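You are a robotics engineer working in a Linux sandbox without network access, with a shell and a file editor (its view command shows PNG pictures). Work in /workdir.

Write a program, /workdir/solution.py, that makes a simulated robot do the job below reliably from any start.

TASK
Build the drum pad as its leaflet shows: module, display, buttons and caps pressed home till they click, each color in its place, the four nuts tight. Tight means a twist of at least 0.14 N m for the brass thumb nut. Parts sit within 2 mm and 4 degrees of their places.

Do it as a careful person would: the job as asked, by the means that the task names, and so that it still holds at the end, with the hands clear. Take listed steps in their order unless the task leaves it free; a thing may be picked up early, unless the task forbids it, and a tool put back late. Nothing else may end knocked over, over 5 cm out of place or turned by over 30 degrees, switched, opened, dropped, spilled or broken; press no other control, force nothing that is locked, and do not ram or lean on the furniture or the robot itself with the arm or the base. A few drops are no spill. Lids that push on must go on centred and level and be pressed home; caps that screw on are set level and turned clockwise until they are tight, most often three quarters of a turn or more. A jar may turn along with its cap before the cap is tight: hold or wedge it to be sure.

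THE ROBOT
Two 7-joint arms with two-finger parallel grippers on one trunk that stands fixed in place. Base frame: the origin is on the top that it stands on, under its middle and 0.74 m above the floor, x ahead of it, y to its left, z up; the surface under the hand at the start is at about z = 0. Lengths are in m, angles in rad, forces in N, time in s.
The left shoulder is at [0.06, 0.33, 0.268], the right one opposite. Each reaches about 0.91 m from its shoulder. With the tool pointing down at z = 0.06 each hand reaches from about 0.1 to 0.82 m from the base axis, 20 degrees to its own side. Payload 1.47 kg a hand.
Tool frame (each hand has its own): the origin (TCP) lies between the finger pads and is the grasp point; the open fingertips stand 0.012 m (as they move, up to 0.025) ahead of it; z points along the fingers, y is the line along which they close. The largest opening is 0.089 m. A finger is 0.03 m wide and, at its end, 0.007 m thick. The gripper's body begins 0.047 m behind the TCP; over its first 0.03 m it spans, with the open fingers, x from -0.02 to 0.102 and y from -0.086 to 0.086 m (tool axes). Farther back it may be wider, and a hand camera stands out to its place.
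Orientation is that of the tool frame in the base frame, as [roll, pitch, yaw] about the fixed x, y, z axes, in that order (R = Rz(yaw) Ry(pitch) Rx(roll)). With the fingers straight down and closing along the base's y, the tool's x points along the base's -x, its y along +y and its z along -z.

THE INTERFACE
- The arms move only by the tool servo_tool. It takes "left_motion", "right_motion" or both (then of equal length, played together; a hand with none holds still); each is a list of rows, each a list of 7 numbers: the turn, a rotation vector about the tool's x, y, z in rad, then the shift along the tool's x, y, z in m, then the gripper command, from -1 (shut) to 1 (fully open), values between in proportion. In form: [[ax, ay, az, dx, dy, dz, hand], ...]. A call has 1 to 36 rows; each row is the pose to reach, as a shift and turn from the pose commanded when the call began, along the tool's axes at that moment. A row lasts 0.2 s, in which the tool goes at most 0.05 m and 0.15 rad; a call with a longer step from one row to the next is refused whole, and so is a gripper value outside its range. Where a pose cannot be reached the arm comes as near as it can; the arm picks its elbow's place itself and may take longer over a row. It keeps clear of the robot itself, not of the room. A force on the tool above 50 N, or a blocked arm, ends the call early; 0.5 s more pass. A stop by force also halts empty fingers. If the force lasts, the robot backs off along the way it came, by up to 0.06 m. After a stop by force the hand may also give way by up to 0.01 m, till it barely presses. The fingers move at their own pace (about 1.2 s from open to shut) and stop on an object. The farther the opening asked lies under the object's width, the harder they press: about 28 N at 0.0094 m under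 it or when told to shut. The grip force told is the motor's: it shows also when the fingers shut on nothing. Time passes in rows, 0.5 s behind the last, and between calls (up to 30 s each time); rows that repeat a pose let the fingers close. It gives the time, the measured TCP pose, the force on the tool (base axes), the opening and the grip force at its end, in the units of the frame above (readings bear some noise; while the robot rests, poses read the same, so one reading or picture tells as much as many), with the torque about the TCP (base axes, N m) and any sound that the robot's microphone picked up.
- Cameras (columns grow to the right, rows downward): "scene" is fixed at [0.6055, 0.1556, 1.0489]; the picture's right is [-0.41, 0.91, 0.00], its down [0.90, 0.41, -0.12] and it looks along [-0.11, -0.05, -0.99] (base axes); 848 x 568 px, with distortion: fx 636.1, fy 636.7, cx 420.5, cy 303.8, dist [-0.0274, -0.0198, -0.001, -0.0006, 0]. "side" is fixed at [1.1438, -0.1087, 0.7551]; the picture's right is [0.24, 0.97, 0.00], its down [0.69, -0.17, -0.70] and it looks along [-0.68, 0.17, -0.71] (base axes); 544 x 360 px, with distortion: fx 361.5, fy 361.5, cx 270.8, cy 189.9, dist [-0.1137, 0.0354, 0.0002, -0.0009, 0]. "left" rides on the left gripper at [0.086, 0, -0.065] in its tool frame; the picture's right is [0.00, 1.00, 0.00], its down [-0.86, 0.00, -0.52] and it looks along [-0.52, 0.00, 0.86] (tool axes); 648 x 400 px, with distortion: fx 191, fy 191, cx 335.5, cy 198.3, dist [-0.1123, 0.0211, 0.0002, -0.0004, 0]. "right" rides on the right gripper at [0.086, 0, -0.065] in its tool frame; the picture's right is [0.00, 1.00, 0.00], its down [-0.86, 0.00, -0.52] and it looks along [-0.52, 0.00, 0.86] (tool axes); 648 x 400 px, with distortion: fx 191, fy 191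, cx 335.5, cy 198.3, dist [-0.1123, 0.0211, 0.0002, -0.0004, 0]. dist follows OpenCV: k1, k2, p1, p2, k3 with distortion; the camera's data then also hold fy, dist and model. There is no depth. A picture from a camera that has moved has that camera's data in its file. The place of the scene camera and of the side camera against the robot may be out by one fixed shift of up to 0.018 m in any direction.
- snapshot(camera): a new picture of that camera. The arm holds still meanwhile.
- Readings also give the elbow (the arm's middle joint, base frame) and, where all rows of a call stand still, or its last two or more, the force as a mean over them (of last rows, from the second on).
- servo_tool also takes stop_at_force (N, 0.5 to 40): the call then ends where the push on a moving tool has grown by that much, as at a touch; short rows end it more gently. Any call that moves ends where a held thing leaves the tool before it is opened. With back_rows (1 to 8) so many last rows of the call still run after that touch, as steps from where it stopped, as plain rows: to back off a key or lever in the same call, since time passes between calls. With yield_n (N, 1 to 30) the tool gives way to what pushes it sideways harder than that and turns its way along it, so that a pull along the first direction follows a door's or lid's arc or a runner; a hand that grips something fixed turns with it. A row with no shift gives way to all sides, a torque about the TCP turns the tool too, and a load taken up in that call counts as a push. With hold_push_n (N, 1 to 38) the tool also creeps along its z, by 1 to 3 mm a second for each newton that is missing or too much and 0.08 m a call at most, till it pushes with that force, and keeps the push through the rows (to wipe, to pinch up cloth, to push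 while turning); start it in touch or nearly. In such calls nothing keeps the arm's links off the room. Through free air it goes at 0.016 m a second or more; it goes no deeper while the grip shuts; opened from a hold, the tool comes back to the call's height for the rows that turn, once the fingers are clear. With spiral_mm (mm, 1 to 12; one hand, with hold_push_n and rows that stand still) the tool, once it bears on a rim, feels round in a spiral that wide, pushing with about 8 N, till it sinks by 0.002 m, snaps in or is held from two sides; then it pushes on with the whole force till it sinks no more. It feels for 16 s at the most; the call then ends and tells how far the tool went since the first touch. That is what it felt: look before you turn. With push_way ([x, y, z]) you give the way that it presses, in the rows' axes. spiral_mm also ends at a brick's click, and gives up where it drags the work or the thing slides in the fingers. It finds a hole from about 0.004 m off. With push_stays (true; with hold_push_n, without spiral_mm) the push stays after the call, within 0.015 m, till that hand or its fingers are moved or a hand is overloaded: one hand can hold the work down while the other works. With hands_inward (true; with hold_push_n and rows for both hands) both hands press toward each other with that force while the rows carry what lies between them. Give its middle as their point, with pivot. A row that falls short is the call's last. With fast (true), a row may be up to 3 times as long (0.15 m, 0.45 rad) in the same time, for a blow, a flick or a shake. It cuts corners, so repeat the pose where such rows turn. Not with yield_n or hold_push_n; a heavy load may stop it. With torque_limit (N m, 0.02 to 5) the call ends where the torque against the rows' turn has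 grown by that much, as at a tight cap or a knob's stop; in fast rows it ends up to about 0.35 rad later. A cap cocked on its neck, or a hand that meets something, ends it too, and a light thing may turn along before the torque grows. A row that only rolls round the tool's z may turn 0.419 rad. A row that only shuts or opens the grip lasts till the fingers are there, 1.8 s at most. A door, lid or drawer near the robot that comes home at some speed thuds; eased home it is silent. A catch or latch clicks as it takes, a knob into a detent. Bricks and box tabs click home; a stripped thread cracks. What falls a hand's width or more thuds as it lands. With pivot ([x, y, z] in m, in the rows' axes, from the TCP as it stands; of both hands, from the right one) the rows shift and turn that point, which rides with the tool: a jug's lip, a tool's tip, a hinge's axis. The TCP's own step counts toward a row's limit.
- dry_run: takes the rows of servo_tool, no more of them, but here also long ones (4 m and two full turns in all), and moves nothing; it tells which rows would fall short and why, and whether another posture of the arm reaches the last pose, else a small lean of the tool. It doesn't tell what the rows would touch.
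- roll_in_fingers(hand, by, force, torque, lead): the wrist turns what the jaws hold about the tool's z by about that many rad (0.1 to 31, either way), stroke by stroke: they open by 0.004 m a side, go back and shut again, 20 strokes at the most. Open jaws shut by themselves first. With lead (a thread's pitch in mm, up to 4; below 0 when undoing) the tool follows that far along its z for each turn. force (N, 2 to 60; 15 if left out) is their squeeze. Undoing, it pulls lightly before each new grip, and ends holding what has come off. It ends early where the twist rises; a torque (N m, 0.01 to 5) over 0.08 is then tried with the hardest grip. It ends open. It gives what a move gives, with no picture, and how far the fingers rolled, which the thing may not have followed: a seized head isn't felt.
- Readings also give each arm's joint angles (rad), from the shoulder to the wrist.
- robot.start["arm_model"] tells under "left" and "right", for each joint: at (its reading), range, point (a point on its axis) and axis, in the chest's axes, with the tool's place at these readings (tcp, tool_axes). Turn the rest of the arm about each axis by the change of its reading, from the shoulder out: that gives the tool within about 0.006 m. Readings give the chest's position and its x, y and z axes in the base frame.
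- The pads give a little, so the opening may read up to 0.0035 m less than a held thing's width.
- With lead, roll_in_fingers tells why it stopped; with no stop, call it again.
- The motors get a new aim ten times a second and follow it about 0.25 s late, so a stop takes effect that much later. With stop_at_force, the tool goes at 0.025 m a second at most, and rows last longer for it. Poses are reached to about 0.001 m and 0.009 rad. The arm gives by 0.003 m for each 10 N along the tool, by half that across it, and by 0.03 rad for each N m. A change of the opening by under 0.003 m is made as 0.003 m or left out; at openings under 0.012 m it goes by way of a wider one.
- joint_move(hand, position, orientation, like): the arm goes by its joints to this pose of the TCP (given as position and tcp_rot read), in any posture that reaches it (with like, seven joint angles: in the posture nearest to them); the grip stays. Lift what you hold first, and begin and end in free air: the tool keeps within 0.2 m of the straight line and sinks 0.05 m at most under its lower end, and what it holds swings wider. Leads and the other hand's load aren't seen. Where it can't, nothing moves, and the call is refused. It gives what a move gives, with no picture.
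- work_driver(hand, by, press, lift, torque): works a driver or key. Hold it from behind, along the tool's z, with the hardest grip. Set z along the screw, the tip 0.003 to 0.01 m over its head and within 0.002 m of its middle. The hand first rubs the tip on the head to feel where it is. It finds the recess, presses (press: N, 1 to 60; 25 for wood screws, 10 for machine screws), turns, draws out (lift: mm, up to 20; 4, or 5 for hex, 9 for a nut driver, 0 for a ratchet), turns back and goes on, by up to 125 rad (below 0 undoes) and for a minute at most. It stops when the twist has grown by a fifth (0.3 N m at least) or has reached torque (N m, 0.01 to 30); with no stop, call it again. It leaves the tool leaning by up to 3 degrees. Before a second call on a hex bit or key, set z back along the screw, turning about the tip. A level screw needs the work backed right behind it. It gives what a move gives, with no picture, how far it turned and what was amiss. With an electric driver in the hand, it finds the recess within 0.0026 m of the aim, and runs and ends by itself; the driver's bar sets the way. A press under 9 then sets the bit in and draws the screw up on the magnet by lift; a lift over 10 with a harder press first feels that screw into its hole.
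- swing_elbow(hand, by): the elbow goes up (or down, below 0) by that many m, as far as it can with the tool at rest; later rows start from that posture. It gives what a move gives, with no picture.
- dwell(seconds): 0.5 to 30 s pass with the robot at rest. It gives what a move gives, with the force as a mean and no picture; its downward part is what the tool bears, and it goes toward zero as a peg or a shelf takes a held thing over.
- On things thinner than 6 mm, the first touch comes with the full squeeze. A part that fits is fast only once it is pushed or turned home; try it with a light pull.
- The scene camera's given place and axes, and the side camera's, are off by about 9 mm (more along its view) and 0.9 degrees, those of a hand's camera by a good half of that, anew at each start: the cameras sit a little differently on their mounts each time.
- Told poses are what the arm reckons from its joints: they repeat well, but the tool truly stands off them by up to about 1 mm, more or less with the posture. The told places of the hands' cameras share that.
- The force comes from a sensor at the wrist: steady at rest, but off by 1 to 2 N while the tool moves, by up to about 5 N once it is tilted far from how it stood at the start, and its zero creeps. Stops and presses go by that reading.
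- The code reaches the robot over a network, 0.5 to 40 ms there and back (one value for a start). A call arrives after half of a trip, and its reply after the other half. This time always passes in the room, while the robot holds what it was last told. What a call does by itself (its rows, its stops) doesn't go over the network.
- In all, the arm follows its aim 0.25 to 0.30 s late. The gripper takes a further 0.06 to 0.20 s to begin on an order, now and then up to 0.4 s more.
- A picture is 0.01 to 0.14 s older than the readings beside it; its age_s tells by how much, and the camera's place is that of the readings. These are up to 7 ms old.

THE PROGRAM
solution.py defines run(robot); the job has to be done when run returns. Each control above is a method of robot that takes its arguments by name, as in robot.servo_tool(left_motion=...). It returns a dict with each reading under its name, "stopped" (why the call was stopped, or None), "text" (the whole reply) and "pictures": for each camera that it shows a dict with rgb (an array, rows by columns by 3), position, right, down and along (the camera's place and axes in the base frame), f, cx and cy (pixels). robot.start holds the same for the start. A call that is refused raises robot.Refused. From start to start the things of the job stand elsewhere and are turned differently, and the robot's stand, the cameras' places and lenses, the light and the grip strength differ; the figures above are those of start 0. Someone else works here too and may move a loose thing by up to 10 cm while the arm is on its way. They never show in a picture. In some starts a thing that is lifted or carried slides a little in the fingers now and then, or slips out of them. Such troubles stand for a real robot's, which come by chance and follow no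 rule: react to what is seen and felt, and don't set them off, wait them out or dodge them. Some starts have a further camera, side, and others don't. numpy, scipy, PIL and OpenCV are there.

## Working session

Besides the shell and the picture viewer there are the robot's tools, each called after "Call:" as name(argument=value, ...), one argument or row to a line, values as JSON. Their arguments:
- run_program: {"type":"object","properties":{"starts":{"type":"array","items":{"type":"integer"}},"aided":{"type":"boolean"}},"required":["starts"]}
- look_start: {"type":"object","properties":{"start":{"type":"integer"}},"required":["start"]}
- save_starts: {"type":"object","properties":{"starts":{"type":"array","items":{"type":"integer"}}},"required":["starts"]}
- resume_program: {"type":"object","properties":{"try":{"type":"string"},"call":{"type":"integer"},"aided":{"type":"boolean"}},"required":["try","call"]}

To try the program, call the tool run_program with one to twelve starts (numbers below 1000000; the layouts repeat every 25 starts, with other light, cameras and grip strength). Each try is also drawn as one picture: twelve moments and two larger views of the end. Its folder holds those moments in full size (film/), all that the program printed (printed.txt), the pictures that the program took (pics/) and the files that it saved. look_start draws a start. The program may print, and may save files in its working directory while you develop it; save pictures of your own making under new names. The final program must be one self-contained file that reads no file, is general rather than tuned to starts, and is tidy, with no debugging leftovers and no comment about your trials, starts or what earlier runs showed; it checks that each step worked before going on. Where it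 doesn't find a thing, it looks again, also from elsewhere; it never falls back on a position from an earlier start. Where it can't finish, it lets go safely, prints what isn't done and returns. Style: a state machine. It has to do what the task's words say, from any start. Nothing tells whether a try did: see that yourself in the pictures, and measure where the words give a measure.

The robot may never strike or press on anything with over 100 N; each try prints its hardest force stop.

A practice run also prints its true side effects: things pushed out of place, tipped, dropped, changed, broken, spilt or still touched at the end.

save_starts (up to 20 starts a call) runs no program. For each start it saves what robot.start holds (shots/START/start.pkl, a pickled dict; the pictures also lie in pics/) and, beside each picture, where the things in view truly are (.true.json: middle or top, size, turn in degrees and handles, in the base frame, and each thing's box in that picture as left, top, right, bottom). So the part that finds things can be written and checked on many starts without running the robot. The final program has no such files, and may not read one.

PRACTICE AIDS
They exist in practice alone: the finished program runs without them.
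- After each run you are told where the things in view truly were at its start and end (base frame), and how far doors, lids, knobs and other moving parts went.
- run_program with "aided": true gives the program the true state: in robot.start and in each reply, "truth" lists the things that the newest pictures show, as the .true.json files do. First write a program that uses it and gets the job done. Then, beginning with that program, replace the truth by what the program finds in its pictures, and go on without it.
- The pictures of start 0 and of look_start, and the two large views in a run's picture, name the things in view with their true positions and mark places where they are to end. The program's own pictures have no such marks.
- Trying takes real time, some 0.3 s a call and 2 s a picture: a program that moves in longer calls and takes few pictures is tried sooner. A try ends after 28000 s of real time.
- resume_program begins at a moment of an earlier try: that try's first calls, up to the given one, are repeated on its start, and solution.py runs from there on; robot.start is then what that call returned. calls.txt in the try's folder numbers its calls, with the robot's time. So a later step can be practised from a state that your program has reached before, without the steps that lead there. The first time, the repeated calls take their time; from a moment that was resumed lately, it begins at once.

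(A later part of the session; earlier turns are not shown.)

```bash
cd /workdir && cat sm4 && cat e4.py && cat dev.py && cat build.sh
```

```text
for d in runs/$1_start*; do echo $d; grep -E "^STATE|part sc|SETBACK|DROP|SKIPPED|Traceback|Error" $d/out.txt | python3 -c "
import sys,re
o=[]
for l in sys.stdin:
    w=l.split()
    if w[0]=='STATE':
        n=w[1]
        if w[3] in('search','set_down','fit_part','finish'):o.append(w[3][:4])
    elif w[0]=='part':
        m=re.search(r'tilt (\d+) (.*?)(ERR.*tilt [\d.]+/(\d+).*)?$',l.strip());o.append('[%s %s/%s %s]'%(n,m[1],m[4],re.sub(r' R.*','',m[2]).replace('stage ','').replace('pick','').replace('put','')))
    elif w[0]=='DROP':o.append('\n  DROP '+w[1][:3]+' '+''.join(re.findall(r'\], (\d+),',l)))
    elif w[0]=='SETBACK':o.append('!'+' '.join(w[7:])[:24].replace('there is ','').replace('the fingers ','')+'!')
    else:o.append(l.strip()[:30])
print(' '.join(o))"; done
def PREP(job):
    rng=np.random.default_rng(int(abs(job.robot.start['left_position'][0]*1e4+job.robot.start['pictures']['scene']['f']*100)))
    job.todo=[job.todo[0],job.todo[2],job.todo[1]]+job.todo[3:];left={'display':DROPS,'module':DROPS};f=Job.fit_part
    def fit_part(job):
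        k=job.step.kind;arm=job.arm
        if not left[k]:return f(job)
        left[k]-=1;job.setbacks=job.states=job.moves=0
        held=job.part.at(job.held);plan=job.planner.set_aside(arm,held,job.width+2*GAP);p=(plan.put*job.held).p;rel=job.bench.obstacles()
        for _ in range(200):
            R=pointing(rng.uniform(-3,3),rng.uniform(30,80)*DEG,rng.uniform(-75,75)*DEG)
            goal=Pose(p-R@job.held.p,R).raised(rng.uniform(.03,.06));T=Poses.of(goal)
            if hand_room(rel,T.raised(-.01),.05)[0]>=8 and job.planner.strain(arm,T,rel)[0]<3:break
        else:goal=plan.put.raised(.05)
        job.travel(goal);job.held=None;arm.open_to(0.06);arm.lift(.05)
        job.part=job.part.at(Pose.flat(p,0).at_height(MAT+.01));job.bench.loose.append(job.part)
        o=job.robot.snapshot(camera=arm.side)
        log('DROP',k,[(t['centre'],t['tilt'],t['yaw']) for t in things(o) if k in t['name']]);return job.choose
    Job.fit_part=fit_part
    g=Job.finish
    def finish(job):
        g(job)
        if job.step.kind=='display':
            log('SKIPPED',job.todo.pop(0));job.setbacks=job.states=job.moves=0;job.part=None;return job.choose
    Job.finish=finish
DROPS=2
STOP=lambda job,name: job.robot.clock>1100 or job.step.kind=='plate' 


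# ---- development only: recorder ----
import pickle, time, traceback, os
OUT = open('out.txt', 'w')
np.set_printoptions(suppress=True, linewidth=200)
def log(*a):
    print(*[np.round(x, 4) if isinstance(x, (np.ndarray, float)) else x for x in a], file=OUT, flush=True)
def print(*a, file=None, **k): OUT.write(" ".join(map(str, a)) + "\n"); OUT.flush()
def things(o):
    T=o.get('truth',[]);return T['things'] if isinstance(T,dict) else T
class Recorder:
    def __init__(s, robot):
        s._r = robot; s.start = robot.start; s.Refused = robot.Refused; s.f = open('rec.pkl', 'wb'); s.last = robot.start; s.n = 0; s.clock = 0; s.truth=[]
        pickle.dump(('start', {}, s.slim(robot.start)), s.f); s.t0 = time.time()
    def slim(s, o):
        o = dict(o)
        if o.get('pictures'): o['pictures'] = {c: {k: (cv2.imencode('.png', np.asarray(v,np.uint8))[1] if k == 'rgb' else v) for k, v in p.items()} for c, p in o['pictures'].items()}
        return o
    def __getattr__(s, name):
        def call(**kw):
            s.n += 1
            try:
                o = getattr(s._r, name)(**kw)
            except s._r.Refused as e:
                pickle.dump((name, kw, ('refused', str(e))), s.f); s.f.flush(); log('  REFUSED', name, str(e)); raise
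            pickle.dump((name, kw, s.slim(o)), s.f); s.f.flush(); s.last = o; s.clock = o.get('clock', s.clock)
            if name == 'snapshot': s.truth = things(o)
            ex = {k[:22]+(k[-9:] if 'leant' in k else ''): str(v)[:100].replace('the force on the tool changed by as much as','F').replace(' (right hand)','').replace(' (left hand)','') for k, v in o.items() if v is not None and not k.startswith('stopped in') and not (name=='swing_elbow' and 'out of reach' in k) and k not in ('text', 'taken', 'pictures', 'truth', 'clock', 'chest position', 'chest axes') and not k.startswith(('left_', 'right_', 'left joints', 'right joints', 'hardest', 'stops so'))}
            side = kw.get('hand') or ('left' if 'left_motion' in kw else 'right')
            opts = {k: v for k, v in kw.items() if not k.endswith('motion') and k not in ('fast','position','orientation','like','hand')}
            if name != 'snapshot': log('     #%d %.1f %s %s n%d' % (s.n, s.clock, side[0], name[:5], len(kw.get(side + '_motion', []))), (np.array(o[side + '_position']) * 1000).round(1), 'w%.1f' % (o[side + '_gripper_width'] * 1000), 'F', o[side + '_ft_force'], 'Tz', o[side + '_ft_torque'][2], 'q3', o[side + '_joint angles'][2], opts or '', ex or '')
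            else: log('     #%d look' % s.n, kw['camera'])
            return o
        return call
def desc(p):
    if not p:return 'NONE'
    a=pointing_angles(p.pick.R);b=pointing_angles(p.put.R)
    return '%s %s c%.1f pick(l%d r%d) put(l%d R%.2f)'%(p.arm.side[0],'FIT' if p.final else 'stage',p.cost,a[1]/DEG,a[2]/DEG,b[1]/DEG,apart(p.put.p,p.arm.shoulder))
def versus(robot, pose, word):
    T=[t for t in robot.truth if word in t['name']]
    if not T: return ''
    t=min(T,key=lambda t:np.linalg.norm(pose.p-t['centre']));e=(pose.p-t['centre'])/MM
    return '' if np.linalg.norm(e)>25 else 'ERR %s tilt %.1f/%s yaw %.2f'%(e.round(2),pose.tilt/DEG,t['tilt'],wrap(pose.yaw-t['yaw']*DEG)/DEG)
class Saver(pickle.Pickler):
    def persistent_id(s, o):
        if isinstance(o, Recorder): return 'robot'
        if isinstance(o, Relief): return 'relief'
class Loader(pickle.Unpickler):
    def persistent_load(s, k): return s.robot if k == 'robot' else None
    def find_class(s, m, n): return globals()[n] if n in globals() and not m.startswith(('numpy','builtins','copy')) else super().find_class(m, n)
def load_job(path, robot):
    L = Loader(open(path, 'rb')); L.robot = robot; job, name = L.load()
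    job.handed_over=getattr(job,'handed_over',False)
    if job.bench:
        job.bench.update()
        for p in job.bench.loose+job.bench.fitted+[job.part]:
            if p:p.overturned=getattr(p,'overturned',False);p.tint=getattr(p,'tint',p.colour);p.shape=OVERTURNED[p.kind][0] if p.overturned else SHAPES[p.kind]
    return job, name
STATES = [n for n in ('survey choose search inspect take_panel put_back fit_panel check_panel take_part set_down fit_part fasten press screw check_nut recover finish').split() if hasattr(Job, n)]
def instrument():
    import sys, types
    if __name__ not in sys.modules or getattr(sys.modules[__name__], 'Job', None) is not Job:
        m = types.ModuleType(__name__); m.__dict__.update(globals()); sys.modules[__name__] = m
    os.makedirs('st', exist_ok=True)
    def wrapped(name, f):
        def state(job):
            r = job.robot
            if name not in ('choose','fasten'):
                log('STATE #%d %.1f %s %s wall %d' % (r.n, r.clock, name, job.step, time.time() - r.t0))
                with open('st/%d_%s.pkl' % (r.n, name), 'wb') as o: Saver(o).dump((job, name))
            if globals().get('STOP') and STOP(job, name): return None
            try: nxt = f(job)
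            except Setback as e: log('SETBACK', job.step, e); raise
            if name == 'survey': log('  parts', len(job.bench.loose), 'bias', [(a.bias/MM).round(1) for a in job.arms])
            if name == 'inspect' and job.part: log('  part sc %.2f lead %.2f tilt %d' % (job.part.score, job.part.lead, job.part.pose.tilt / DEG), desc(job.plan), versus(r, job.part.pose, job.part.kind))
            return nxt
        return state
    for n in STATES: setattr(Job, n, wrapped(n, getattr(Job, n)))
    f0 = Job.lower_in
    def lower_in(job, *a):
        k = job.step.kind
        log('  held', (job.held.p / MM).round(2), (turn_vector((job.seat*job.held.inverse()).R@job.plan.put.R.T) / DEG).round(2), versus(job.robot, job.arm.pose * job.held, k))
        for n in job.bench.mounted: log('  ', n, versus(job.robot, job.bench.panels[n], n))
        try: return f0(job, *a)
        finally: log('  height %.1f' % (job.height() / MM), 'clicked', job.arm.clicked, 'xy', (job.arm.pose.R.T@((job.arm.pose * job.held).p - job.seat.p) / MM).round(2)[:2])
    Job.lower_in = lower_in
    f2 = globals()['in_fingers']
    def in_fingers(part, view):
        o = f2(part, view); log('  in_fingers', (part.pose.step_to(o) * [1000,1000,1000,57.3,57.3,57.3]).round(1)[[0,5]]); return o
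    globals()['in_fingers'] = in_fingers
    f3 = Arm.press
    def press(arm, forces, floor):
        n = arm.robot.n; f3(arm, forces, floor); log('  pressed calls', arm.robot.n - n, 'over floor %.1f' % ((arm.pose.p[2] - floor) / MM), arm.clicked)
    Arm.press = press
    f1 = globals()['fit_edges']
    def fit_edges(*a, **k):
        o = f1(*a, **k); log('  fit_edges n%d share %.2f' % (len(a[0]), o[1]), (a[1].step_to(o[0]) * [1000,1000,1000,57.3,57.3,57.3]).round(2)); return o
    globals()['fit_edges'] = fit_edges
def run(robot):
    robot = Recorder(robot); instrument()
    try:
        if globals().get('RESUME'):
            job, name = load_job(RESUME, robot); robot.n = int(os.path.basename(RESUME).split('_')[0])
            job.survey = getattr(job, name); job.run()
        else:
            job = Job(robot)
            if globals().get('PREP'): PREP(job)
            job.run()
    except Exception: log(traceback.format_exc()); raise
    log('END', robot.clock, 'real', int(time.time() - robot.t0), 'rss', __import__('resource').getrusage(0).ru_maxrss // 1024, len(job.todo))
#!/bin/bash
# ./build.sh [extra.py ...] -> solution.py ; always also lib.py
cd /workdir; cat src/*.py > lib.py; cat lib.py "$@" > solution.py
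```

```bash
cd /workdir && cat src/h_job.py
```

```text
# ------------------------------------------------------------------------------------------------
# The job
# ------------------------------------------------------------------------------------------------

PATIENCE = 8
LOOKING = 0.056
TIGHT = 0.23
STROKE = 2.8
THREAD = 0.9 * MM
RUN_DOWN = 24
HANGING = 0.026
CLINGING = 0.85
FIRM = 32
HARDEST = 47
HOPS = (around(1.3, 6), around(2.5, 10))


class Job:
    """The state machine. Each state is a method that returns the next; None ends the job."""

    def __init__(self, robot):
        self.robot = robot
        self.arms = [Arm(robot, side) for side in ("right", "left")]
        self.arm, self.todo = self.arms[0], list(STEPS)
        self.planner = self.bench = self.scene_camera = None
        self.part = self.plan = self.held = self.place = self.seat = None
        self.width, self.turned, self.handed_over = 0.0, 0.0, False
        self.setbacks = self.moves = self.tries = self.states = 0

    def run(self):
        state = self.survey
        while state:
            self.states += 1
            try:
                state = state()
            except (Setback, self.robot.Refused, ValueError) as trouble:
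                print(f"Setback with {self.step}: {trouble}.")
                self.setbacks += 1
                state = self.recover if self.setbacks < PATIENCE + 6 else None
        print(f"Not done: {', '.join(map(str, self.todo))}." if self.todo else "All done.")

    @property
    def step(self):
        return self.todo[0] if self.todo else "the last move"

    # Helpers

    def travel(self, goal, opening=None):
        """Takes the working arm to goal, over everything and with what it holds."""
        arm, load, pace = self.arm, np.zeros((0, 3)), BRISK
        if self.held and self.step.kind in PANELS:
            load, pace = self.held(box_points(*PANELS[self.step.kind].blocks[0], 0.02)), STEADY
        elif self.held:
            load, pace = self.part.at(self.held).skin, CARRYING
        arm.grip = arm.grip if opening is None else opening
        direct = arm.aim.near(goal, 0.012, 0.15)
        arm.follow([goal] if direct else self.planner.route(arm, goal, load) if self.planner
                   else list(arm.arc(goal)), goal, pace)
        if self.emptied():
            raise Setback("it left the fingers")

    def emptied(self):
        """Whether the fingers have lost what they held."""
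        return self.held and self.arm.opening < self.width - 5 * MM

    def park(self):
        if not self.arm.pose.near(self.arm.home, 0.01, 0.05):
            self.travel(self.arm.home, FULL_OPENING)
            self.arm.unwind()

    def use(self, arm):
        if arm is not self.arm:
            self.park()
            self.arm = arm

    def view_from(self, pose, opening=LOOKING):
        """A list of the view from that pose; it is empty if there is no pose."""
        if pose is None:
            return []
        with contextlib.suppress(FellShort):
            self.travel(pose, opening)
        return [self.arm.look()]

    def scene_view(self):
        for arm in self.arms:
            self.use(arm)
        self.park()
        return View(self.robot.snapshot(camera="scene")["pictures"]["scene"])

    def own_panel(self):
        """The loose panel on the working arm's side, and that side of the mat."""
        return ("plate", -1) if self.arm.side == "right" else ("board", 1)

    def views_over(self, point, height, turns):
        yaws = self.arm.azimuth(point) + np.array(turns) * DEG
        return [view for yaw in yaws for view in self.view_from(
            self.planner.viewpoint(self.arm, point, height, yaw=yaw), FULL_OPENING)]

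    def views_along_mat(self, v):
        points = self.bench.mat([(self.own_panel()[1] * u, v, MAT) for u in (0.36, 0.21, 0.06)])
        return [view for point in points for view in self.views_over(point, 0.21, [0])]

    def handy(self, point):
        return min(self.arms, key=lambda arm: abs(apart(point, arm.shoulder) - 0.45))

    def find(self, views, centre, radius, lost=False, laid=None):
        """Brings the map up to date around centre. Gives the nearest part for this step there."""
        views = [self.bench.paint(view) for view in views]
        steps = [step for step in self.todo if step.kind == self.step.kind]
        found = self.bench.find_parts(views, centre, radius, self.step.colour if lost else None,
                                      steps, laid)
        self.bench.renew(found, views, centre, radius, [(s.kind, s.colour) for s in self.todo])
        return min((part for part in self.wanted() if part in found),
                   key=lambda part: apart(part.pose.p, centre), default=None)

    def wanted(self):
        return [part for part in self.bench.loose
                if (part.kind, part.colour) == (self.step.kind, self.step.colour)]

    def take(self, pose):
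        """Comes down on the thing at that pose as planned and closes the fingers on it."""
        arm, plan = self.arm, self.plan
        self.travel(plan.pick.raised(HOVER), plan.opening)
        arm.settle(plan.pick, 0.8 * MM)
        for _ in range(2):
            if not arm.lower(arm.pose.p[2] - plan.pick.p[2], 6, SLOW):
                break
        if arm.pose.p[2] > plan.pick.p[2] + 2 * MM:
            raise Setback("the fingers met something on their way down")
        arm.open_to(0)
        self.width, held = plan.opening - 2 * GAP, plan.pick.inverse() * pose
        if not -4.5 * MM < arm.opening - self.width < 1.5 * MM:
            arm.open_to(max(plan.opening, arm.opening + GAP))
            raise Setback("the fingers didn't close on it as they should")
        self.held = held.shifted(arm.pose.local(plan.pick.p) * [1, 0, 1])
        self.place = self.bench.case.inverse() * plan.put * held
        self.tries, arm.clicked = 0, False

    def height(self):
        """How far what is held stands above its seat."""
        return (self.arm.pose * self.held).p[2] - self.seat.p[2]

    def lower_in(self):
        """Lowers what is held into its seat, trying around it if need be. True if it went in.

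        A socket that brings the board up with it has found its header too.
        """
        arm, fit, panel = self.arm, FITS[self.step.kind], self.step.kind in PANELS
        home, unloaded = self.seat * self.held.inverse(), arm.force[2]
        mouth = home.p[2] + fit.mouth
        firm = fit.probe if panel or self.step.kind == "nut" else FIRM
        for hop in HOPS[self.tries]:
            goal = home.shifted(home.R @ hop)
            arm.move(goal.at_height(arm.aim.p[2]))
            if self.height() > fit.entry + 8 * MM:
                arm.lower(self.height() - fit.entry - 5 * MM, 5, SLOW)
            arm.settle(goal, angle=0.004 if panel else 0.012)
            arm.press(lambda z: firm if z < mouth else fit.probe, home.p[2] - 2 * MM)
            if self.emptied() and not arm.clicked:
                raise Setback("it left the fingers")
            if self.step.kind == "nut" and self.height() < 1.5 * MM:
                raise Setback("it doesn't meet the thread")
            if self.height() < -1.5 * MM and not (panel or arm.clicked):
                raise Setback("it has given way in the fingers")
            if arm.clicked or self.height() < fit.mouth:
                return True
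            arm.lift(max(fit.entry - self.height(), 0) + 4 * MM)
            if not panel and self.part.shape.box and unloaded - arm.force[2] > CLINGING:
                arm.lower(self.height(), 4)
                return True
        self.tries += 1
        if self.tries == len(HOPS):
            raise Setback("it doesn't go in")
        return False

    def let_go(self):
        self.held = None
        self.arm.open_to(self.width + 2 * GAP)

    def put_down(self, depth):
        """Lowers what is held by depth or till it touches, and leaves it there. Gives its pose."""
        if not self.arm.lower(depth - 7 * MM, 4, SLOW):
            self.arm.lower(7 * MM, 4)
        pose = self.arm.pose * self.held
        self.let_go()
        self.arm.lift(HOVER)
        return pose

    def done(self):
        """Leaves the step behind, with the hand clear of it."""
        self.arm.lift(0.035)
        if self.step.kind not in PANELS:
            self.bench.loose.remove(self.part)
            self.bench.fitted.append(self.part.at(self.place))
        self.todo.pop(0)
        self.setbacks = self.moves = self.states = self.turned = 0
        self.part = None
        return self.choose

    # States: finding things

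    def survey(self):
        """Finds the panels, calibrates both hands' cameras on them and maps the parts."""
        scene = self.scene_view()
        rough, panels, views = search_kit(scene), {}, [scene]
        self.bench = Bench(rough, search_leaflet(scene, rough["case"]))
        self.planner = Planner(self.bench, self.arms)
        for arm in self.arms:
            self.use(arm)
            name, side = self.own_panel()
            own = self.views_over(rough[name].p, 0.2, [70 * side, -70 * side])
            along = self.views_along_mat(-0.17)
            case = self.views_over(rough["case"]((0.05 * side, 0, 0)), 0.2, [60, -60])
            shown = [name] * len(own) + [None] * len(along) + ["case"] * len(case)
            found, misfit = calibrate(arm, own + along + case, shown, rough)
            if misfit > 0.8 or not {name, "case"} <= set(found):
                raise Setback(f"the {arm.side} camera's pictures don't agree")
            off = panels.setdefault("case", found["case"]).p - found["case"].p
            arm.bias, panels[name] = arm.bias + off, found[name].shifted(off)
            views += own + along + case
        align_scene(scene, rough, panels)
        self.bench = Bench(panels, search_leaflet(scene, panels["case"]))
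        self.planner = Planner(self.bench, self.arms)
        self.scene_camera = scene.told
        self.find(views, self.bench.case.p, 0.62)
        return self.choose

    def choose(self):
        if not self.todo or self.setbacks > PATIENCE or self.states > 90:
            return self.finish
        if self.step.kind in PANELS:
            return self.take_panel
        if self.part not in self.wanted():
            self.part = min(self.wanted(), default=None, key=lambda part: (
                not PANELS["case"].covers(self.bench.case, part.pose.p),
                part.pose.tilt - part.score))
        return self.inspect if self.part else self.search

    def search(self):
        """Looks over the whole mat again for a part that is missing."""
        scene = self.scene_view()
        scene.told = self.scene_camera
        if self.step.kind in PANELS:
            self.bench.find_again(self.step.kind, scene)
            point = self.bench.panels[self.step.kind].p
            self.use(self.handy(point))
            self.bench.measure_fallen(self.step.kind, self.views_over(point, 0.26, [60, -60]))
            return self.choose
        views = [scene]
        for arm in self.arms:
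            self.use(arm)
            views += self.views_along_mat(-0.17) + self.views_along_mat(0.02)
        if not self.find(views, self.bench.case.p, 0.62, lost=True):
            raise Setback("it is nowhere to be seen")
        return self.choose

    def inspect(self):
        """Looks at the part from two sides or more, and plans what to do with it."""
        point = self.part.pose.p
        plan = self.planner.for_part(self.part, self.step, self.moves)
        laid = self.part if self.moves and abs(self.part.pose.axis[2]) < 0.7 else None
        self.use(plan.arm if plan else self.handy(point))
        viewpoint = functools.partial(self.planner.viewpoint, self.arm)
        above = plan.pick.raised(HOVER) if plan else viewpoint(point, 0.17)
        views = self.view_from(viewpoint(point, 0.17, unlike=[above(MOUNT.p)] if above else []))
        views += self.view_from(above)
        self.bench.loose.remove(self.part)
        self.part = self.find(views, point, 0.07, lost=True, laid=laid)
        if not self.part:
            for _ in range(2):
                views += self.view_from(viewpoint(point, 0.22, unlike=[v.camera.p for v in views]))
            self.part = self.find(views[-2:], point, 0.16, lost=True)
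            return self.choose
        if self.part.overturned or self.part.shape.holes and self.part.lead < 0.09:
            for side in level(heading(self.part.pose.axis) + np.arange(3) * np.pi / 2):
                views += self.view_from(viewpoint(self.part.pose.p, 0.13, side=side))
            self.part = self.find(views, self.part.pose.p, 0.03, lost=True, laid=laid)
        self.plan = self.part and self.planner.for_part(self.part, self.step, self.moves)
        if self.part and not self.plan:
            self.part, self.plan = self.planner.clearing(self.part)
            plan = self.plan
        if not self.plan:
            raise Setback("there is no way to take it")
        self.handed_over = not (self.handed_over or self.plan.arm is self.arm or plan is self.plan)
        return self.choose if self.handed_over else self.take_part

    # States: the board and the plate

    def take_panel(self):
        """Looks at the case from where the panel will hang over it, then takes the panel.

        One that has fallen onto the case goes back to its stand first.
        """
        name, bench = self.step.kind, self.bench
        back = bench.in_the_way(name)
        for look_at in ("case", name, None)[int(back):]:
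            goal = bench.rests[name] if back else bench.case * self.step.place
            self.plan = self.planner.for_panel(name, goal)
            if not self.plan:
                raise Setback("there is no way to take it")
            self.use(self.plan.arm)
            if look_at == "case":
                view, = self.view_from(self.plan.put.raised(HANGING), self.plan.opening)
                self.seat = bench.locate(view, "case", LOOSE) * self.step.place
            elif look_at:
                view, = self.view_from(self.plan.pick.raised(HOVER), self.plan.opening)
                bench.locate(view, name)
        self.take(bench.panels[name])
        return self.put_back if back else self.fit_panel

    def put_back(self):
        """Lays the panel that is held on its stand."""
        name, bench = self.step.kind, self.bench
        self.travel((bench.rests[name] * self.held.inverse()).raised(HOVER))
        self.put_down(HOVER + 3 * MM)
        bench.panels[name] = bench.rests[name]
        bench.update()
        return self.choose

    def fit_panel(self):
        """Hangs the panel over the case, sees how it sits in the fingers and lowers it."""
        arm, name = self.arm, self.step.kind
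        self.travel((self.seat * self.held.inverse()).raised(HANGING))
        pose, share = find_held_panel(name, arm.look(), arm.pose * self.held)
        if share < 0.45:
            raise Setback("it doesn't show as it should in the fingers")
        self.held = arm.pose.inverse() * pose
        if not self.lower_in():
            return self.fit_panel
        self.let_go()
        self.bench.mounted[name] = self.step.place
        self.bench.update()
        return self.done()

    # States: the small parts

    def take_part(self):
        pose = self.part.pose
        self.use(self.plan.arm)
        self.take(Pose.flat(pose.p, pose.yaw) if self.plan.final else pose)
        self.bench.loose.remove(self.part)
        if not self.plan.final:
            return self.set_down
        self.seat = self.bench.case * self.step.place
        centred = apart(pose.p, self.seat.p) < 2 * MM
        aligned = not self.part.shape.box or abs(wrap(pose.yaw - self.seat.yaw)) < 3 * DEG
        sunk = self.height() < FITS[self.step.kind].mouth + 2 * MM
        return self.fasten if centred and aligned and sunk else self.fit_part

    def set_down(self):
        """Puts the part on a free spot of the mat, turned as planned."""
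        self.travel(self.plan.put.raised(HOVER))
        pose = self.put_down(HOVER + MM)
        if pose.tilt < 35 * DEG:
            pose = Pose.flat(pose.p, pose.yaw).at_height(MAT + self.part.shape.height / 2)
        self.part = self.part.at(pose)
        self.bench.loose.append(self.part)
        self.moves += 1
        return self.choose

    def fit_part(self):
        """Holds the part over its seat, sees both in one picture and lowers it in."""
        arm, fit = self.arm, FITS[self.step.kind]
        self.travel((self.bench.case * self.place * self.held.inverse()).raised(0.08 - fit.foot))
        view = self.bench.paint(arm.look())
        expected, self.held = self.held, in_fingers(self.part.at(self.held), view)
        if not self.held.near(expected, 2.2 * MM, 0.3):
            raise Setback("it doesn't sit in the fingers as it should")
        view.hide(arm.pose(self.part.at(self.held).skin))
        self.bench.locate(view, spot=self.place.p + UP * (fit.entry - self.part.shape.height / 2))
        self.seat = self.bench.case * self.place
        return self.fasten if self.lower_in() else self.fit_part

    def fasten(self):
        """Leaves the part in its seat, where it counts as loose till it has clicked or is tight."""
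        self.let_go()
        self.part = self.part.at(self.seat)
        self.bench.loose.append(self.part)
        return self.screw if self.step.kind == "nut" else self.press

    def press(self):
        """Presses the part home with the shut fingers, unless it has clicked already."""
        arm = self.arm
        top = self.seat.p[2] + self.part.shape.height / 2 + tip_lead(0)
        for _ in range(2):
            if not arm.clicked:
                arm.move(Pose(self.seat.p, arm.aim.R).at_height(top + 0.01))
                arm.open_to(0)
                arm.press(lambda z: HARDEST, top - 3 * MM)
        if not arm.clicked:
            raise Setback("it doesn't click home")
        return self.done()

    def screw(self):
        """Runs the nut down stroke by stroke, till a slow stroke confirms that it is tight."""
        arm, snug = self.arm, False
        lowest = self.seat.p[2] - self.part.shape.height / 2 + 2.5 * MM + tip_lead(self.width)
        for _ in range(16):
            first = min(max(arm.twist, 1 - STROKE), STROKE) if snug else STROKE
            arm.roll_to(first)
            arm.open_to(0)
            if arm.opening < self.width - 5 * MM:
                raise Setback("it isn't on its stud")
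            stopped = arm.roll_to(*((first - 1, 0.1) if snug else [-STROKE]), torque_limit=TIGHT)
            self.turned += first - arm.twist
            sinking = THREAD * (first - arm.twist) / (2 * np.pi)
            arm.open_to(self.plan.opening)
            if stopped and snug and self.turned > RUN_DOWN:
                return self.done()
            snug = stopped and not snug
            arm.move(arm.aim.at_height(max(arm.aim.p[2] - sinking, lowest)))
        raise Setback("it doesn't get tight")

    # States: trouble and the end

    def recover(self):
        """Gets the hand clear, puts down what it still holds, or looks for what it has lost."""
        arm = self.arm
        arm.aim = arm.pose
        arm.play([arm.aim] * 2)
        lost, panel = self.emptied(), self.todo and self.step.kind in PANELS
        if lost:
            self.held = None
        arm.lift(max((0.16 if panel else 0.12) - arm.aim.p[2], 0.01))
        if self.setbacks > PATIENCE + 2 or self.setbacks > PATIENCE and not self.held:
            return self.finish
        if self.held and panel:
            return self.put_back
        if self.held:
            self.plan = self.planner.set_aside(arm, self.part.at(self.held), self.width + 2 * GAP)
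            if not self.plan:
                raise Setback("there is no room to put it down")
            return self.set_down
        self.park()
        if not self.scene_camera:
            return self.survey
        return self.search if lost or panel and self.setbacks > 1 else self.choose

    def finish(self):
        """Lowers what is still held till it touches, lets go and takes both hands away."""
        if self.held:
            self.put_down(self.arm.aim.p[2])
        for arm in self.arms:
            self.use(arm)
        self.park()


def run(robot):
    Job(robot).run()
```

```bash
cd /workdir && cat src/g_plan.py src/f_bench.py
```

```text
# ------------------------------------------------------------------------------------------------
# Planning
# ------------------------------------------------------------------------------------------------

HOVER = 0.05
CEILING = 0.075
GAP = 4 * MM
GRAZING = 30
LEANS = np.array([-15, 70]) * DEG
BOWL = np.vstack([ring(0, 0, -60 * np.cos(a), 60 * np.sin(a), 8)[:, :3] for a in (0.3, 0.8, 1.4)])


def hand_room(relief, tools, opening):
    """For each pose, by how many mm the hand keeps clear of what's beside it; 0 if it doesn't."""
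    room, skin = np.zeros(len(tools)), hand_skin(round(opening, 3))
    for first in range(0, len(tools), 200):
        left = np.arange(first, min(first + 200, len(tools)))
        points = tools[left](skin)
        for margin in (2, 3, 5, 8, 12):
            clear = (points[..., 2] - relief.widened(margin)(points) > 1.2 * MM).all(1)
            left, points = left[clear], points[clear]
            room[left] = margin
    return room


def cramped(room):
    """The cost of having so little room."""
    return np.where(room > 0, 12 / np.maximum(room, 1) ** 2, np.inf)


class Planner:
    """Finds paths, viewpoints and grasps that are in reach and clear of what's on the bench."""

    def __init__(self, bench, arms):
        self.bench, self.arms = bench, arms
        for arm in arms:
            arm.leaflet_top = bench.leaflet(line(LEAFLET[2], LEAFLET[3], 40)[:, :3])

    def strain(self, arm, tools, relief):
        """A cost for each pose: low in a comfortable posture, endless if the arm can't be there."""
        if not len(tools):
            return np.zeros(0)
        joints, easy = arm.postures(tools)
        _, points, axes = arm.forward(joints)
        other, = (a for a in self.arms if a is not arm)
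        gap = arm.gap(joints)
        wrist = np.stack([points[:, 5] + 0.025 * axes[:, 5], points[:, 5] - 0.025 * axes[:, 5],
                          points[:, 6], points[:, 6] - 0.09 * tools.R[:, :, 2],
                          0.7 * points[:, 5] + 0.3 * points[:, 3]], 1)
        hand = tools(np.vstack([box_points(*box, 0.05) for box in hand_boxes(0.06)[4:]]))
        clear = np.min([apart(hand, column).min(1) for column in (arm.shoulder, other.shoulder)]
                       + [apart(wrist, column).min(1) - size for column, size in (
                           (other.shoulder, 0.075), (other.home.p, 0.08), (np.zeros(3), 0.005))], 0)
        wrist = wrist[:, :, None] + BOWL
        easy &= (wrist[..., 2] > relief.widened(12)(wrist)).all((1, 2))
        easy &= (gap > -6 * MM) & (clear > 0.105)
        cost = (GRAZING * ramp(gap, 0.025, 0) ** 2 + 45 * ramp(gap, 0, -6 * MM)
                + 4 * ramp(clear, 0.16, 0.1)
                + ramp(joints[:, 3], 0.9, 0.4) + ramp(joints[:, 3], 2.7, 3.1)
                + ramp(joints[:, 5], 0.7, 0.3) + ramp(np.abs(joints[:, [4, 6]]).max(1), 2.5, 3)
                + 0.08 * np.abs(joints - arm.joints)[:, [0, 4, 6]].sum(1)
                + 0.4 * np.abs(joints[:, 4]))
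        return np.where(easy, cost, np.inf)

    def access(self, arm, tools, relief, cost):
        """The cost with the strain added of coming down to each pose from above."""
        cost, possible = np.array(cost, float), np.isfinite(cost)
        cost[possible] += np.maximum(*(self.strain(arm, tools[possible].raised(by), relief)
                                       for by in (0, HOVER)))
        return cost

    def route(self, arm, goal, load):
        """A path round the shoulder from above the arm's aim to above goal, over everything."""
        relief = self.bench.obstacles()
        openings = np.linspace(arm.opening, arm.grip, 3)
        skin = np.vstack([load] + [hand_skin(round(opening, 3)) for opening in openings])
        routes = []
        for ease in (0, 0.4, 1):
            tools = arm.arc(goal, ease)
            points = tools(skin)
            lowest = np.maximum(relief.widened(12)(points) + 0.015, CEILING)
            rises = (lowest - points[..., 2]).max(1)
            rises[[0, -1]] = np.maximum(rises[[0, -1]], 0)
            tools = tools.raised(upper_hull(tools.p[:, 2] + rises) - tools.p[:, 2])
            routes.append(((self.strain(arm, tools, relief)[1:-1] > GRAZING).sum(), tools))
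            if not routes[-1][0]:
                break
        return list(min(routes, key=lambda route: route[0])[1])

    def viewpoint(self, arm, point, height, yaw=None, side=None, unlike=()):
        """A tool pose with the camera at height and point in the free part of its picture.

        It is turned toward yaw, looks from the direction side, or differs from the views unlike.
        """
        slants = np.array([(0, 0.25), (15, 0.1), (0, 0.7), (30, -0.1), (35, -0.5), (45, -0.8)])
        yaws, kinds = combinations(arm.azimuth(point) + np.arange(-170, 171, 20) * DEG, range(6))
        lean, ahead = slants[kinds].T
        rays = UP + ahead[:, None] * level(yaws)
        axes = pointing(yaws, lean * DEG)
        tools = Poses(point + rays * (height - point[2]) - axes @ MOUNT.p, axes)
        relief = self.bench.obstacles()
        cost = 2 * cramped(hand_room(relief, tools.raised(-0.015), FULL_OPENING))
        if yaw is not None:
            cost += 0.5 * kinds + 4 * np.abs(wrap(yaws - yaw))
        if side is not None:
            cost += 6 * np.linalg.norm(unit(rays) - unit(UP + side), axis=1)
        for other in unlike:
            cost += 3 * ramp(np.linalg.norm(unit(rays) - unit(other - point), axis=1), 0.75, 0)
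        cost += self.strain(arm, tools, relief)
        return tools[cost.argmin()] if np.isfinite(cost.min()) else None

    def carry(self, thing, seat, grasps, costs, opening, keyed=True, but=None):
        """The best plan to take what is at pose thing by one of the grasps and bring it to seat."""
        picks, puts = (Poses.of(*(pose * grasp for grasp in grasps)) for pose in (thing, seat))
        relief, plans = self.bench.obstacles(but), []
        rooms = [cramped(hand_room(relief, tools, opening)) if but else np.zeros(len(grasps))
                 for tools in (picks, puts)]
        for arm in self.arms:
            take, put = (self.access(arm, tools, relief, room + costs)
                         for tools, room in zip((picks, puts), rooms))
            before, after = arm.polar(picks)[2], arm.polar(puts)[2]
            cost = take[:, None] + put + 0.1 * np.abs(before[:, None] - after) + 0.3 * np.abs(after)
            if keyed:
                cost[~np.eye(len(grasps), dtype=bool)] = np.inf
            first, second = np.unravel_index(cost.argmin(), cost.shape)
            plans.append(Plan(arm, picks[first], puts[second], opening, cost.min(), True))
        return cheapest(plans)

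    def for_panel(self, name, goal):
        """The board is held by its chip, the plate by the web between two of its holes."""
        if name == "board":
            opening, quarters = 0.02 + 2 * GAP, np.arange(4)
            chip = (0, 0.016, 0.003 + tip_lead(0.02))
            grasps = [Pose(chip, pointing(k * np.pi / 2)) for k in quarters]
            costs = 0.3 * (quarters % 2)
        else:
            opening, grasps, costs = 0.024 + 2 * GAP, [], [0, 1, 1, 1]
            for side, lean in ((-1, -16), (1, -16), (-1, 18), (1, 18)):
                axes = pointing(side * np.pi / 2, lean * DEG)
                corner = np.array([0, -8 - 4.5 * side / np.tan(2 * lean * DEG), -4.5]) * MM
                tip = (-np.sign(lean) * PAD, 0, tip_lead(0.024))
                grasps.append(Pose(corner - axes @ tip, axes))
        return self.carry(self.bench.panels[name], goal, grasps, np.array(costs), opening)

    @staticmethod
    def fitting_grasps(kind):
        fit, shape = FITS[kind], SHAPES[kind]
        yaws = (0, np.pi) if kind == "module" else np.arange(0, 360, 15) * DEG
        place = UP * (fit.tips - shape.height / 2 + tip_lead(fit.neck))
        return [Pose(place, pointing(yaw)) for yaw in yaws]

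    def for_part(self, part, step, moves):
        """A plan to fit the part, or else to set it down so that it is nearer to that."""
        seat, grasps = self.bench.case * step.place, self.fitting_grasps(part.kind)
        relief, puts = self.bench.obstacles(part), Poses.of(*(seat * grasp for grasp in grasps))
        opening = FITS[part.kind].neck + 2 * GAP
        room = cramped(hand_room(relief, puts, opening))
        at_seat = [self.access(arm, puts, relief, room).min() for arm in self.arms]
        plan = None
        if part.pose.tilt < 7 * DEG:
            plan = self.carry(Pose.flat(part.pose.p, part.pose.yaw), seat, grasps,
                              np.zeros(len(grasps)), opening, bool(part.shape.box), part)
        if plan:
            plan.cost -= min(at_seat)
            if plan.cost < 5 * (1 + moves):
                return plan
        fitters = [arm for arm, cost in zip(self.arms, at_seat) if cost < min(at_seat) + 4]
        return cheapest([plan, self.staging(part, relief, fitters)])

    @staticmethod
    def moving_grasps(part):
        """Tool poses that hold the part well enough to move it, with their widths and costs."""
        fit, pose = FITS[part.kind], part.pose
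        if part.kind == "module":
            ways, widths = np.vstack([pose.R.T[:2], -pose.R.T[:2]]), np.tile([0.046, fit.width], 2)
        else:
            first = unit(np.cross(UP, pose.axis) + 1e-6 * pose.R[:, 1])
            ways = np.array([turn(pose.axis * a * DEG) @ first for a in range(0, 360, 15)]
                            + [pose.axis, -pose.axis])
            widths = np.array([fit.width] * 24 + [part.shape.height] * 2)
        way, lean, along, depth = combinations(
            np.flatnonzero(np.abs(ways[:, 2]) < 0.53), np.array([-15, -8, 0, 12, 25, 40, 55]) * DEG,
            np.array([6, 0, -6, -9, -12]) * MM, np.array([3, 4.5, 6, 8, 11]) * MM)
        down = unit(ways[:, 2:] * ways - UP)
        axes = np.stack([np.cross(ways, down), ways, down], 2)[way]
        axes = axes @ Rotation.from_rotvec(np.outer(lean, [0, 1, 0])).as_matrix()
        leads = np.array([tip_lead(width) for width in widths])[way]
        contact = np.c_[along, 0 * along, leads - depth]
        waist = pose(UP * (fit.waist - part.shape.height / 2 + fit.band / 3 * pose.axis[2]))
        held = np.where(way[:, None] < 24, waist, pose.p)
        cost = (2.5 * ramp(depth, 8 * MM, 2 * MM) ** 2 + 1.2 * (along / (12 * MM)) ** 2
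                + 2 * np.abs(ways[way, 2]) + 0.5 * np.abs(lean) + 10 * (widths[way] - fit.width))
        return Poses(held - np.einsum("nij,nj->ni", axes, contact), axes), widths[way], cost

    def staging(self, part, relief, fitters):
        """A plan to stand the part upright on the mat, or else to lay it where that can be done."""
        tools, widths, cost = self.moving_grasps(part)
        for width in np.unique(widths):
            these = widths == width
            cost[these] += cramped(hand_room(relief, tools[these], width + 2 * GAP))
        costs = np.array([self.access(arm, tools, relief, cost) for arm in self.arms])
        axis = part.pose.axis @ tools.R
        endwise = np.abs(axis[:, 1]) > 0.9
        skin, hand = part.skin, hand_skin(round(FITS[part.kind].width, 3))
        lying = (84 if part.kind == "button" else 90) * DEG
        options = []
        for tilt in (0, lying, -lying) if part.pose.tilt > 45 * DEG else (0,):
            wanted = np.where(endwise, 0, wrap(np.arctan2(axis[:, 0], -axis[:, 2]) - tilt))
            lean = np.clip(wanted, *LEANS)
            rest = np.abs(wanted - lean) / DEG / (24 if part.shape.holes else 12)
            up = np.c_[np.sin(lean), 0 * lean, -np.cos(lean)]
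            turned_up = np.einsum("nij,nj->ni", tools.R, up)
            foot = (skin @ turned_up.T).min(0) - (tools.p * turned_up).sum(1)
            drop = np.maximum(foot - (hand @ up.T).min(0) + 1.5 * MM, 0)
            extra = 20 * bool(tilt) + 25 * endwise + 3 * rest ** 2 + drop / MM + 0.5 * np.abs(lean)
            extra[(rest >= 1) | (drop >= 3 * MM)] = np.inf
            options += [(cost[k] + extra[k], arm, k, tilt, lean[k], drop[k] - foot[k])
                        for arm, cost in zip(self.arms, costs)
                        for k in np.flatnonzero(np.isfinite(cost + extra))]
        best, tried = None, set()
        for cost, arm, k, tilt, lean, height in sorted(options, key=lambda option: option[0]):
            if best and cost + 6 > best.cost:
                break
            if (arm, tilt, round(lean / 0.15)) not in tried:
                tried.add((arm, tilt, round(lean / 0.15)))
                plan = Plan(arm, tools[k], None, widths[k] + 2 * GAP, cost + 4, False)
                held = part.at(tools[k].inverse() * part.pose)
                self.find_spot(plan, held, lean, height, relief, fitters)
                best = cheapest([best, plan])
        return best

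    def clearing(self, part):
        """The neighbour that is most easily taken out of the part's way, and the plan for that."""
        plans = {self.staging(other, self.bench.obstacles(other), []): other
                 for other in self.bench.loose
                 if other is not part and apart(other.pose.p, part.pose.p) < 0.055}
        plan = cheapest(plans)
        return plan and plans[plan], plan

    def set_aside(self, arm, held, opening):
        """A plan to put down the part that the arm holds at the pose held."""
        lean = np.clip(np.arctan2(held.pose.axis[0], -held.pose.axis[2]), *LEANS)
        skin = np.vstack([held.skin, hand_skin(round(opening, 3))])
        height = -(skin @ pointing(0, lean)[2]).min()
        plan = Plan(arm, arm.aim, None, opening, 0, False)
        self.find_spot(plan, held, lean, height + 1.5 * MM, self.bench.obstacles(), [arm])
        return cheapest([plan])

    def find_spot(self, plan, held, lean, height, relief, fitters):
        """Completes a plan with a free place on the mat, where the tool stands so high over it."""
        u, v = combinations(np.arange(-0.39, 0.391, 0.03), np.arange(-0.15, 0.081, 0.025))
        spots = self.bench.mat(np.c_[u, v, 0 * u])
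        patch = np.vstack([ring(0, 0, 0, r, 1 + r // 2)[:, :3] for r in (0, 12, 24, 34)])
        spots = spots[(relief.widened(8)(spots[:, None] + patch) < MAT + MM).all(1)]
        spot, yaw = combinations(range(len(spots)), np.arange(0, 360, 45) * DEG)
        room = hand_room(relief, Poses(spots[spot], pointing(yaw)).raised(0.035), 0.04)
        hemmed_in = (np.bincount(spot, room < 5, len(spots)) > 0) & bool(held.shape.box)
        spot, twist = combinations(range(len(spots)), np.arange(-165, 166, 15) * DEG)
        spots = spots[spot]
        axes = pointing(plan.arm.azimuth(spots) + twist, lean)
        tools = Poses((spots - axes @ held.pose.p) * [1, 1, 0], axes).raised(MAT + height)
        top = axes @ held.pose.axis
        handy = [(np.abs(apart(spots, arm.shoulder) - 0.44) < 0.17)
                 & ((top[:, 2] > 0.7) | (np.abs(wrap(heading(top) - arm.azimuth(spots))) < 2.2))
                 for arm in fitters or self.arms]
        cost = (cramped(hand_room(relief, tools, plan.opening)) * 2 + 8 * ~np.any(handy, 0)
                + 4 * hemmed_in[spot] + 3 * apart(spots, plan.pick.p)
                + ramp(self.bench.mat.local(spots)[:, 1], -0.05, -0.15))
        cost = self.access(plan.arm, tools, relief, cost)
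        plan.cost += cost.min(initial=np.inf)
        if np.isfinite(plan.cost):
            plan.put = tools[cost.argmin()]


class Plan:
    """An arm takes a thing at the tool pose pick, and at put fits it (final) or sets it down."""

    def __init__(self, arm, pick, put, opening, cost, final):
        self.arm, self.pick, self.put, self.opening = arm, pick, put, opening
        self.cost, self.final = cost, final


def cheapest(plans):
    return min((plan for plan in plans if plan and np.isfinite(plan.cost)),
               key=lambda plan: plan.cost, default=None)


# ------------------------------------------------------------------------------------------------
# What stands on the table
# ------------------------------------------------------------------------------------------------

class Relief:
    """Heights above the table, in cells of 1 mm. Called with points, it gives those there."""

    CORNER = np.array([-0.7, -0.35])

    def __init__(self, mat, heights=None):
        self.mat, self.wider = mat, {}
        self.heights = np.zeros((900, 1400), np.uint16) if heights is None else heights

    def cells(self, points):
        cells = (self.mat.local(points)[..., :2] - self.CORNER) / MM + 0.5
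        return np.clip(cells, 0, np.array(self.heights.shape[::-1]) - 1).astype(np.int32)

    def __call__(self, points):
        cells = self.cells(points)
        return self.heights[cells[..., 1], cells[..., 0]] * (0.1 * MM)

    def with_blocks(self, blocks):
        """With these boxes on it, each given with the pose of its frame."""
        heights = self.heights.copy()
        corners = [pose(box_points(*box, 1)) for pose, box in blocks]
        for points in sorted(corners, key=lambda points: points[:, 2].max()):
            cv2.fillConvexPoly(heights, cv2.convexHull(self.cells(points)),
                               round(points[:, 2].max() / (0.1 * MM)))
        return Relief(self.mat, np.maximum(heights, self.heights))

    def with_parts(self, parts):
        heights = self.heights.copy()
        for part in parts:
            skin = part.skin
            np.maximum.at(heights, tuple(self.cells(skin).T[::-1]),
                          np.maximum(skin[:, 2] / (0.1 * MM), 0).astype(np.uint16))
        return Relief(self.mat, heights)

    def widened(self, by):
        """With everything wider on all sides by so many mm, or narrower."""
        if by not in self.wider:
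            disc = cv2.getStructuringElement(cv2.MORPH_ELLIPSE, (2 * abs(by) + 1,) * 2)
            change = cv2.dilate if by > 0 else cv2.erode
            self.wider[by] = Relief(self.mat, change(self.heights, disc))
        return self.wider[by]


def search_kit(scene):
    """Rough poses of the three panels from the scene camera."""
    def search(name, centre, radius, yaws, cell):
        centre = np.r_[centre[:2], PANELS[name].rest]
        return search_panel(PANELS[name], scene, centre, radius, yaws, cell)

    case = search("case", (0.45, 0), 0.35, np.arange(0, 180, 4) * DEG, 4 * MM)
    if case.R[:2, 1] @ case.p[:2] > 0:
        case = Pose.flat(case.p, case.yaw + np.pi)
    yaws = case.yaw + np.array([-4, 0, 4, 176, 180, 184]) * DEG
    return {"case": case, **{name: search(name, case.p, 0.42, yaws, 3 * MM)
                             for name in ("board", "plate")}}


def align_scene(scene, rough, panels):
    """Corrects the scene camera's place so that it shows the panels where they were measured."""
    case = panels["case"]
    edges = np.vstack([placed(PANELS[name].edges, case.inverse() * pose)
                       for name, pose in panels.items()])
    true, seen = (np.array([poses[name].p @ [1, 1j, 0] for name in panels])
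                  for poses in (panels, rough))
    twist = np.angle(np.vdot(true - true.mean(), seen - seen.mean()))
    shown, _ = fit_edges(edges, Pose.flat(rough["case"].p, case.yaw + twist), [scene],
                         np.array([0.03] * 5 + [0.1]), (8, 6, 4, 3, 2, 1.5, 1.5))
    scene.told = case * shown.inverse() * scene.told


def search_leaflet(scene, case):
    """The pose of the leaflet's foot. It stands behind the case, whiter than what's around it."""
    points = LEAFLET_EDGES[:, :3]
    inward = unit(points.mean(0) - points) * 9 * MM
    u, v = np.meshgrid(np.arange(-0.25, 0.25, 0.006), np.arange(0.12, 0.3, 0.004))
    feet = case.at_height(0)(np.c_[u.ravel(), v.ravel(), np.zeros(u.size)])
    white, best = scene.rgb.min(2), []
    for angle in np.arange(-30, 31, 1.5) * DEG:
        axes = turn(UP * (case.yaw + angle))
        inner, outer = (scene.project(feet[:, None] + (points + side * inward) @ axes.T)
                        for side in (1, -1))
        seen = scene.sample(inner, scene.clear) & scene.sample(outer, scene.clear)
        contrast = np.clip(scene.sample(inner, white) - scene.sample(outer, white), -40, 50)
        scores = (contrast * seen).sum(1)
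        best.append((scores.max(), Pose(feet[scores.argmax()], axes)))
    return fit_edges(LEAFLET_EDGES, max(best, key=lambda b: b[0])[1], [scene], LEVEL, (4, 3, 2))[0]


class Bench:
    """The mat, the leaflet, the panels, the loose parts and the parts that are fitted."""

    def __init__(self, panels, leaflet):
        self.panels, self.rests, self.leaflet = dict(panels), dict(panels), leaflet
        self.mat = panels["case"].at_height(0)
        self.stands = [(panels[name].at_height(0), box)
                       for name in panels for box in PANELS[name].stand]
        self.loose, self.fitted, self.mounted, self.fallen = [], [], {}, set()
        self.update()

    @property
    def case(self):
        return self.panels["case"]

    def update(self):
        """Brings the ground up to date with the panels."""
        for name, place in self.mounted.items():
            self.panels[name] = self.case * place
        blocks = [(pose, box) for name, pose in self.panels.items() for box in PANELS[name].blocks]
        blocks += [(self.leaflet, box) for box in LEAFLET_BLOCKS]
        self.ground = Relief(self.mat).with_blocks([(self.mat, MAT_BLOCK)] + self.stands + blocks)

    def obstacles(self, but=None):
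        fitted = [part.at(self.case * part.pose) for part in self.fitted]
        return self.ground.with_parts([part for part in self.loose if part is not but] + fitted)

    def outline(self, name, view):
        """The edges that a view should show of a panel; of the case, with what is mounted in it."""
        places = {name: Pose(), **(self.mounted if name == "case" else {})}
        top = "plate" if "plate" in places else name
        edges = np.vstack([placed(PANELS[key].edges, places[key])
                           for key in places if top != "plate" or key == top])
        for part in self.fitted:
            if part.kind in ("button", "cap"):
                edges = edges[apart(edges[:, :3], part.pose.p) > 0.014]
        points = self.panels[name](edges[:, :3])
        rays = points + np.arange(0.007, 0.08, 0.002)[:, None, None] * unit(view.camera.p - points)
        in_sight = (self.obstacles().widened(2)(rays) < rays[..., 2] + MM).all(0)
        return edges[in_sight | (name in self.fallen)], top, places[top]

    def locate(self, view, name="case", freedom=LIFTED, spot=(0, 0, 0)):
        """Finds a panel again, most exactly at a spot of its frame. Gives its pose as seen."""
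        (edges, top, place), old = self.outline(name, view), self.panels[name]
        fallen = name in self.fallen
        freedom = ADRIFT if fallen else freedom
        pose, share = fit_edges(edges, old, [view], freedom, (8, 5) * fallen + (4, 2.5, 1.5, 1.2))
        if share < 0.65:
            yaws = self.panels[top].yaw + np.arange(-40, 41, 2) * DEG
            rough = search_panel(PANELS[top], view, self.panels[top].p, 0.11, yaws, 2 * MM)
            again = fit_edges(edges, rough * place.inverse(), [view], freedom)
            pose, share = max((pose, share), again, key=lambda fit: fit[1])
        if share < 0.45:
            raise Setback(f"the {name} doesn't show where it was")
        ray = pose(spot) - view.camera.p
        point = view.camera.p + ray * (old(spot)[2] - view.camera.p[2]) / ray[2]
        self.panels[name] = pose if fallen else Pose.flat(point, pose.yaw) * Pose(np.negative(spot))
        self.update()
        return pose

    def find_again(self, name, scene):
        """Finds roughly where a panel has fallen, in the scene camera's picture."""
        self.panels[name] = search_panel(PANELS[name], scene, np.r_[self.case.p[:2], 0.04], 0.42,
                                         np.arange(0, 360, 4) * DEG, 3 * MM)
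        self.fallen.add(name)
        self.update()

    def measure_fallen(self, name, views):
        pose, share = find_fallen_panel(name, views, self.panels[name]) if views else (None, 0)
        if share < 0.45:
            raise Setback("it is nowhere to be seen")
        self.panels[name] = pose
        self.update()

    def in_the_way(self, name):
        """Whether a loose panel lies on the case or against it."""
        points = self.panels[name](PANELS[name].edges[:, :3])
        return name in self.fallen and PANELS["case"].covers(self.case, points, 0.01).any()

    def renew(self, found, views, centre, radius, wanted):
        """Replaces the loose parts that the views show by those found, up to the numbers wanted."""
        def stays(point):
            unseen = apart(point, centre) > radius or len(self.showing(views, point)) < 2
            return unseen and all(apart(point, new.pose.p) > 0.014 for new in found)

        kept = [part for part in self.loose if stays(part.pose.p)]
        self.loose, wanted = [], list(wanted)
        for part in sorted(found + kept, key=lambda part: -part.score - 0.1 * (part in found)):
            if (part.kind, part.colour) in wanted:
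                wanted.remove((part.kind, part.colour))
                self.loose.append(part)

    def paint(self, view):
        (u0, v0, _), (u1, v1, z) = MAT_BLOCK + np.array([[4, 4, 0], [-4, -4, 0]]) * MM
        if not view.tints:
            paint(view, self.mat(np.mgrid[u0:u1:3 * MM, v0:v1:3 * MM, z:z:1j].reshape(3, -1).T))
        return view

    def showing(self, views, point):
        """Those of the views that show point and what is around it, the sharpest first."""
        nearby = point + box_points((-0.012, -0.012, 0), (0.012, 0.012, 0.012), 0.012)
        shown = []
        for view in views:
            ray = point + np.arange(0.012, 0.3, 0.002)[:, None] * unit(view.camera.p - point)
            if view.sees(nearby).mean() > 0.85 and (self.ground(ray) < ray[:, 2] + 3 * MM).all():
                shown.append(view)
        return sorted(shown, key=lambda view: -sharpness(view, point))[:5]

    def find_parts(self, views, centre, radius, lost=None, steps=(), laid=None):
        """The loose parts within radius of centre.

        One of the colour lost may also lie on a panel, or stand in the seat of one of the steps.
        laid is a part as the hand has laid it down there.
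        """
        seats = {step: self.case * step.place for step in steps}
        grid = ground_grid(centre, radius + 0.05, 3 * MM, 0)
        grid[..., 2] = self.ground.widened(-4)(grid) + 9 * MM
        found = [part.at(self.case * part.pose) for part in self.fitted]
        for _, colour, point in blobs(views, grid, 3 * MM):
            u, v, _ = self.mat.local(point)
            taken = any(np.linalg.norm(part.skin - point, axis=1).min() < 0.009
                        for part in found if part.colour == colour)
            built_on = self.ground(point) > MAT + MM or any(
                PANELS[name].covers(pose, point, 4 * MM) for name, pose in self.panels.items())
            on_table = abs(u) <= 0.58 and -0.26 < v < 0.24 and point[2] <= 0.075
            if (taken or not on_table or apart(point, centre) > radius + 0.02
                    or (built_on and colour != lost)):
                continue
            shown = self.showing(views, point)
            part = len(shown) > 1 and identify(colour, point, self.ground, shown, seats, laid)
            if part and part.score > 0.27:
                found.append(part)
        kept = found[:len(self.fitted)]
        for part in sorted(found[len(kept):], key=lambda part: -part.score):
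            if all(np.linalg.norm(part.pose.p - other.pose.p) > 0.016 for other in kept):
                kept.append(part)
        return [part for part in kept[len(self.fitted):] if apart(part.pose.p, centre) < radius]
```

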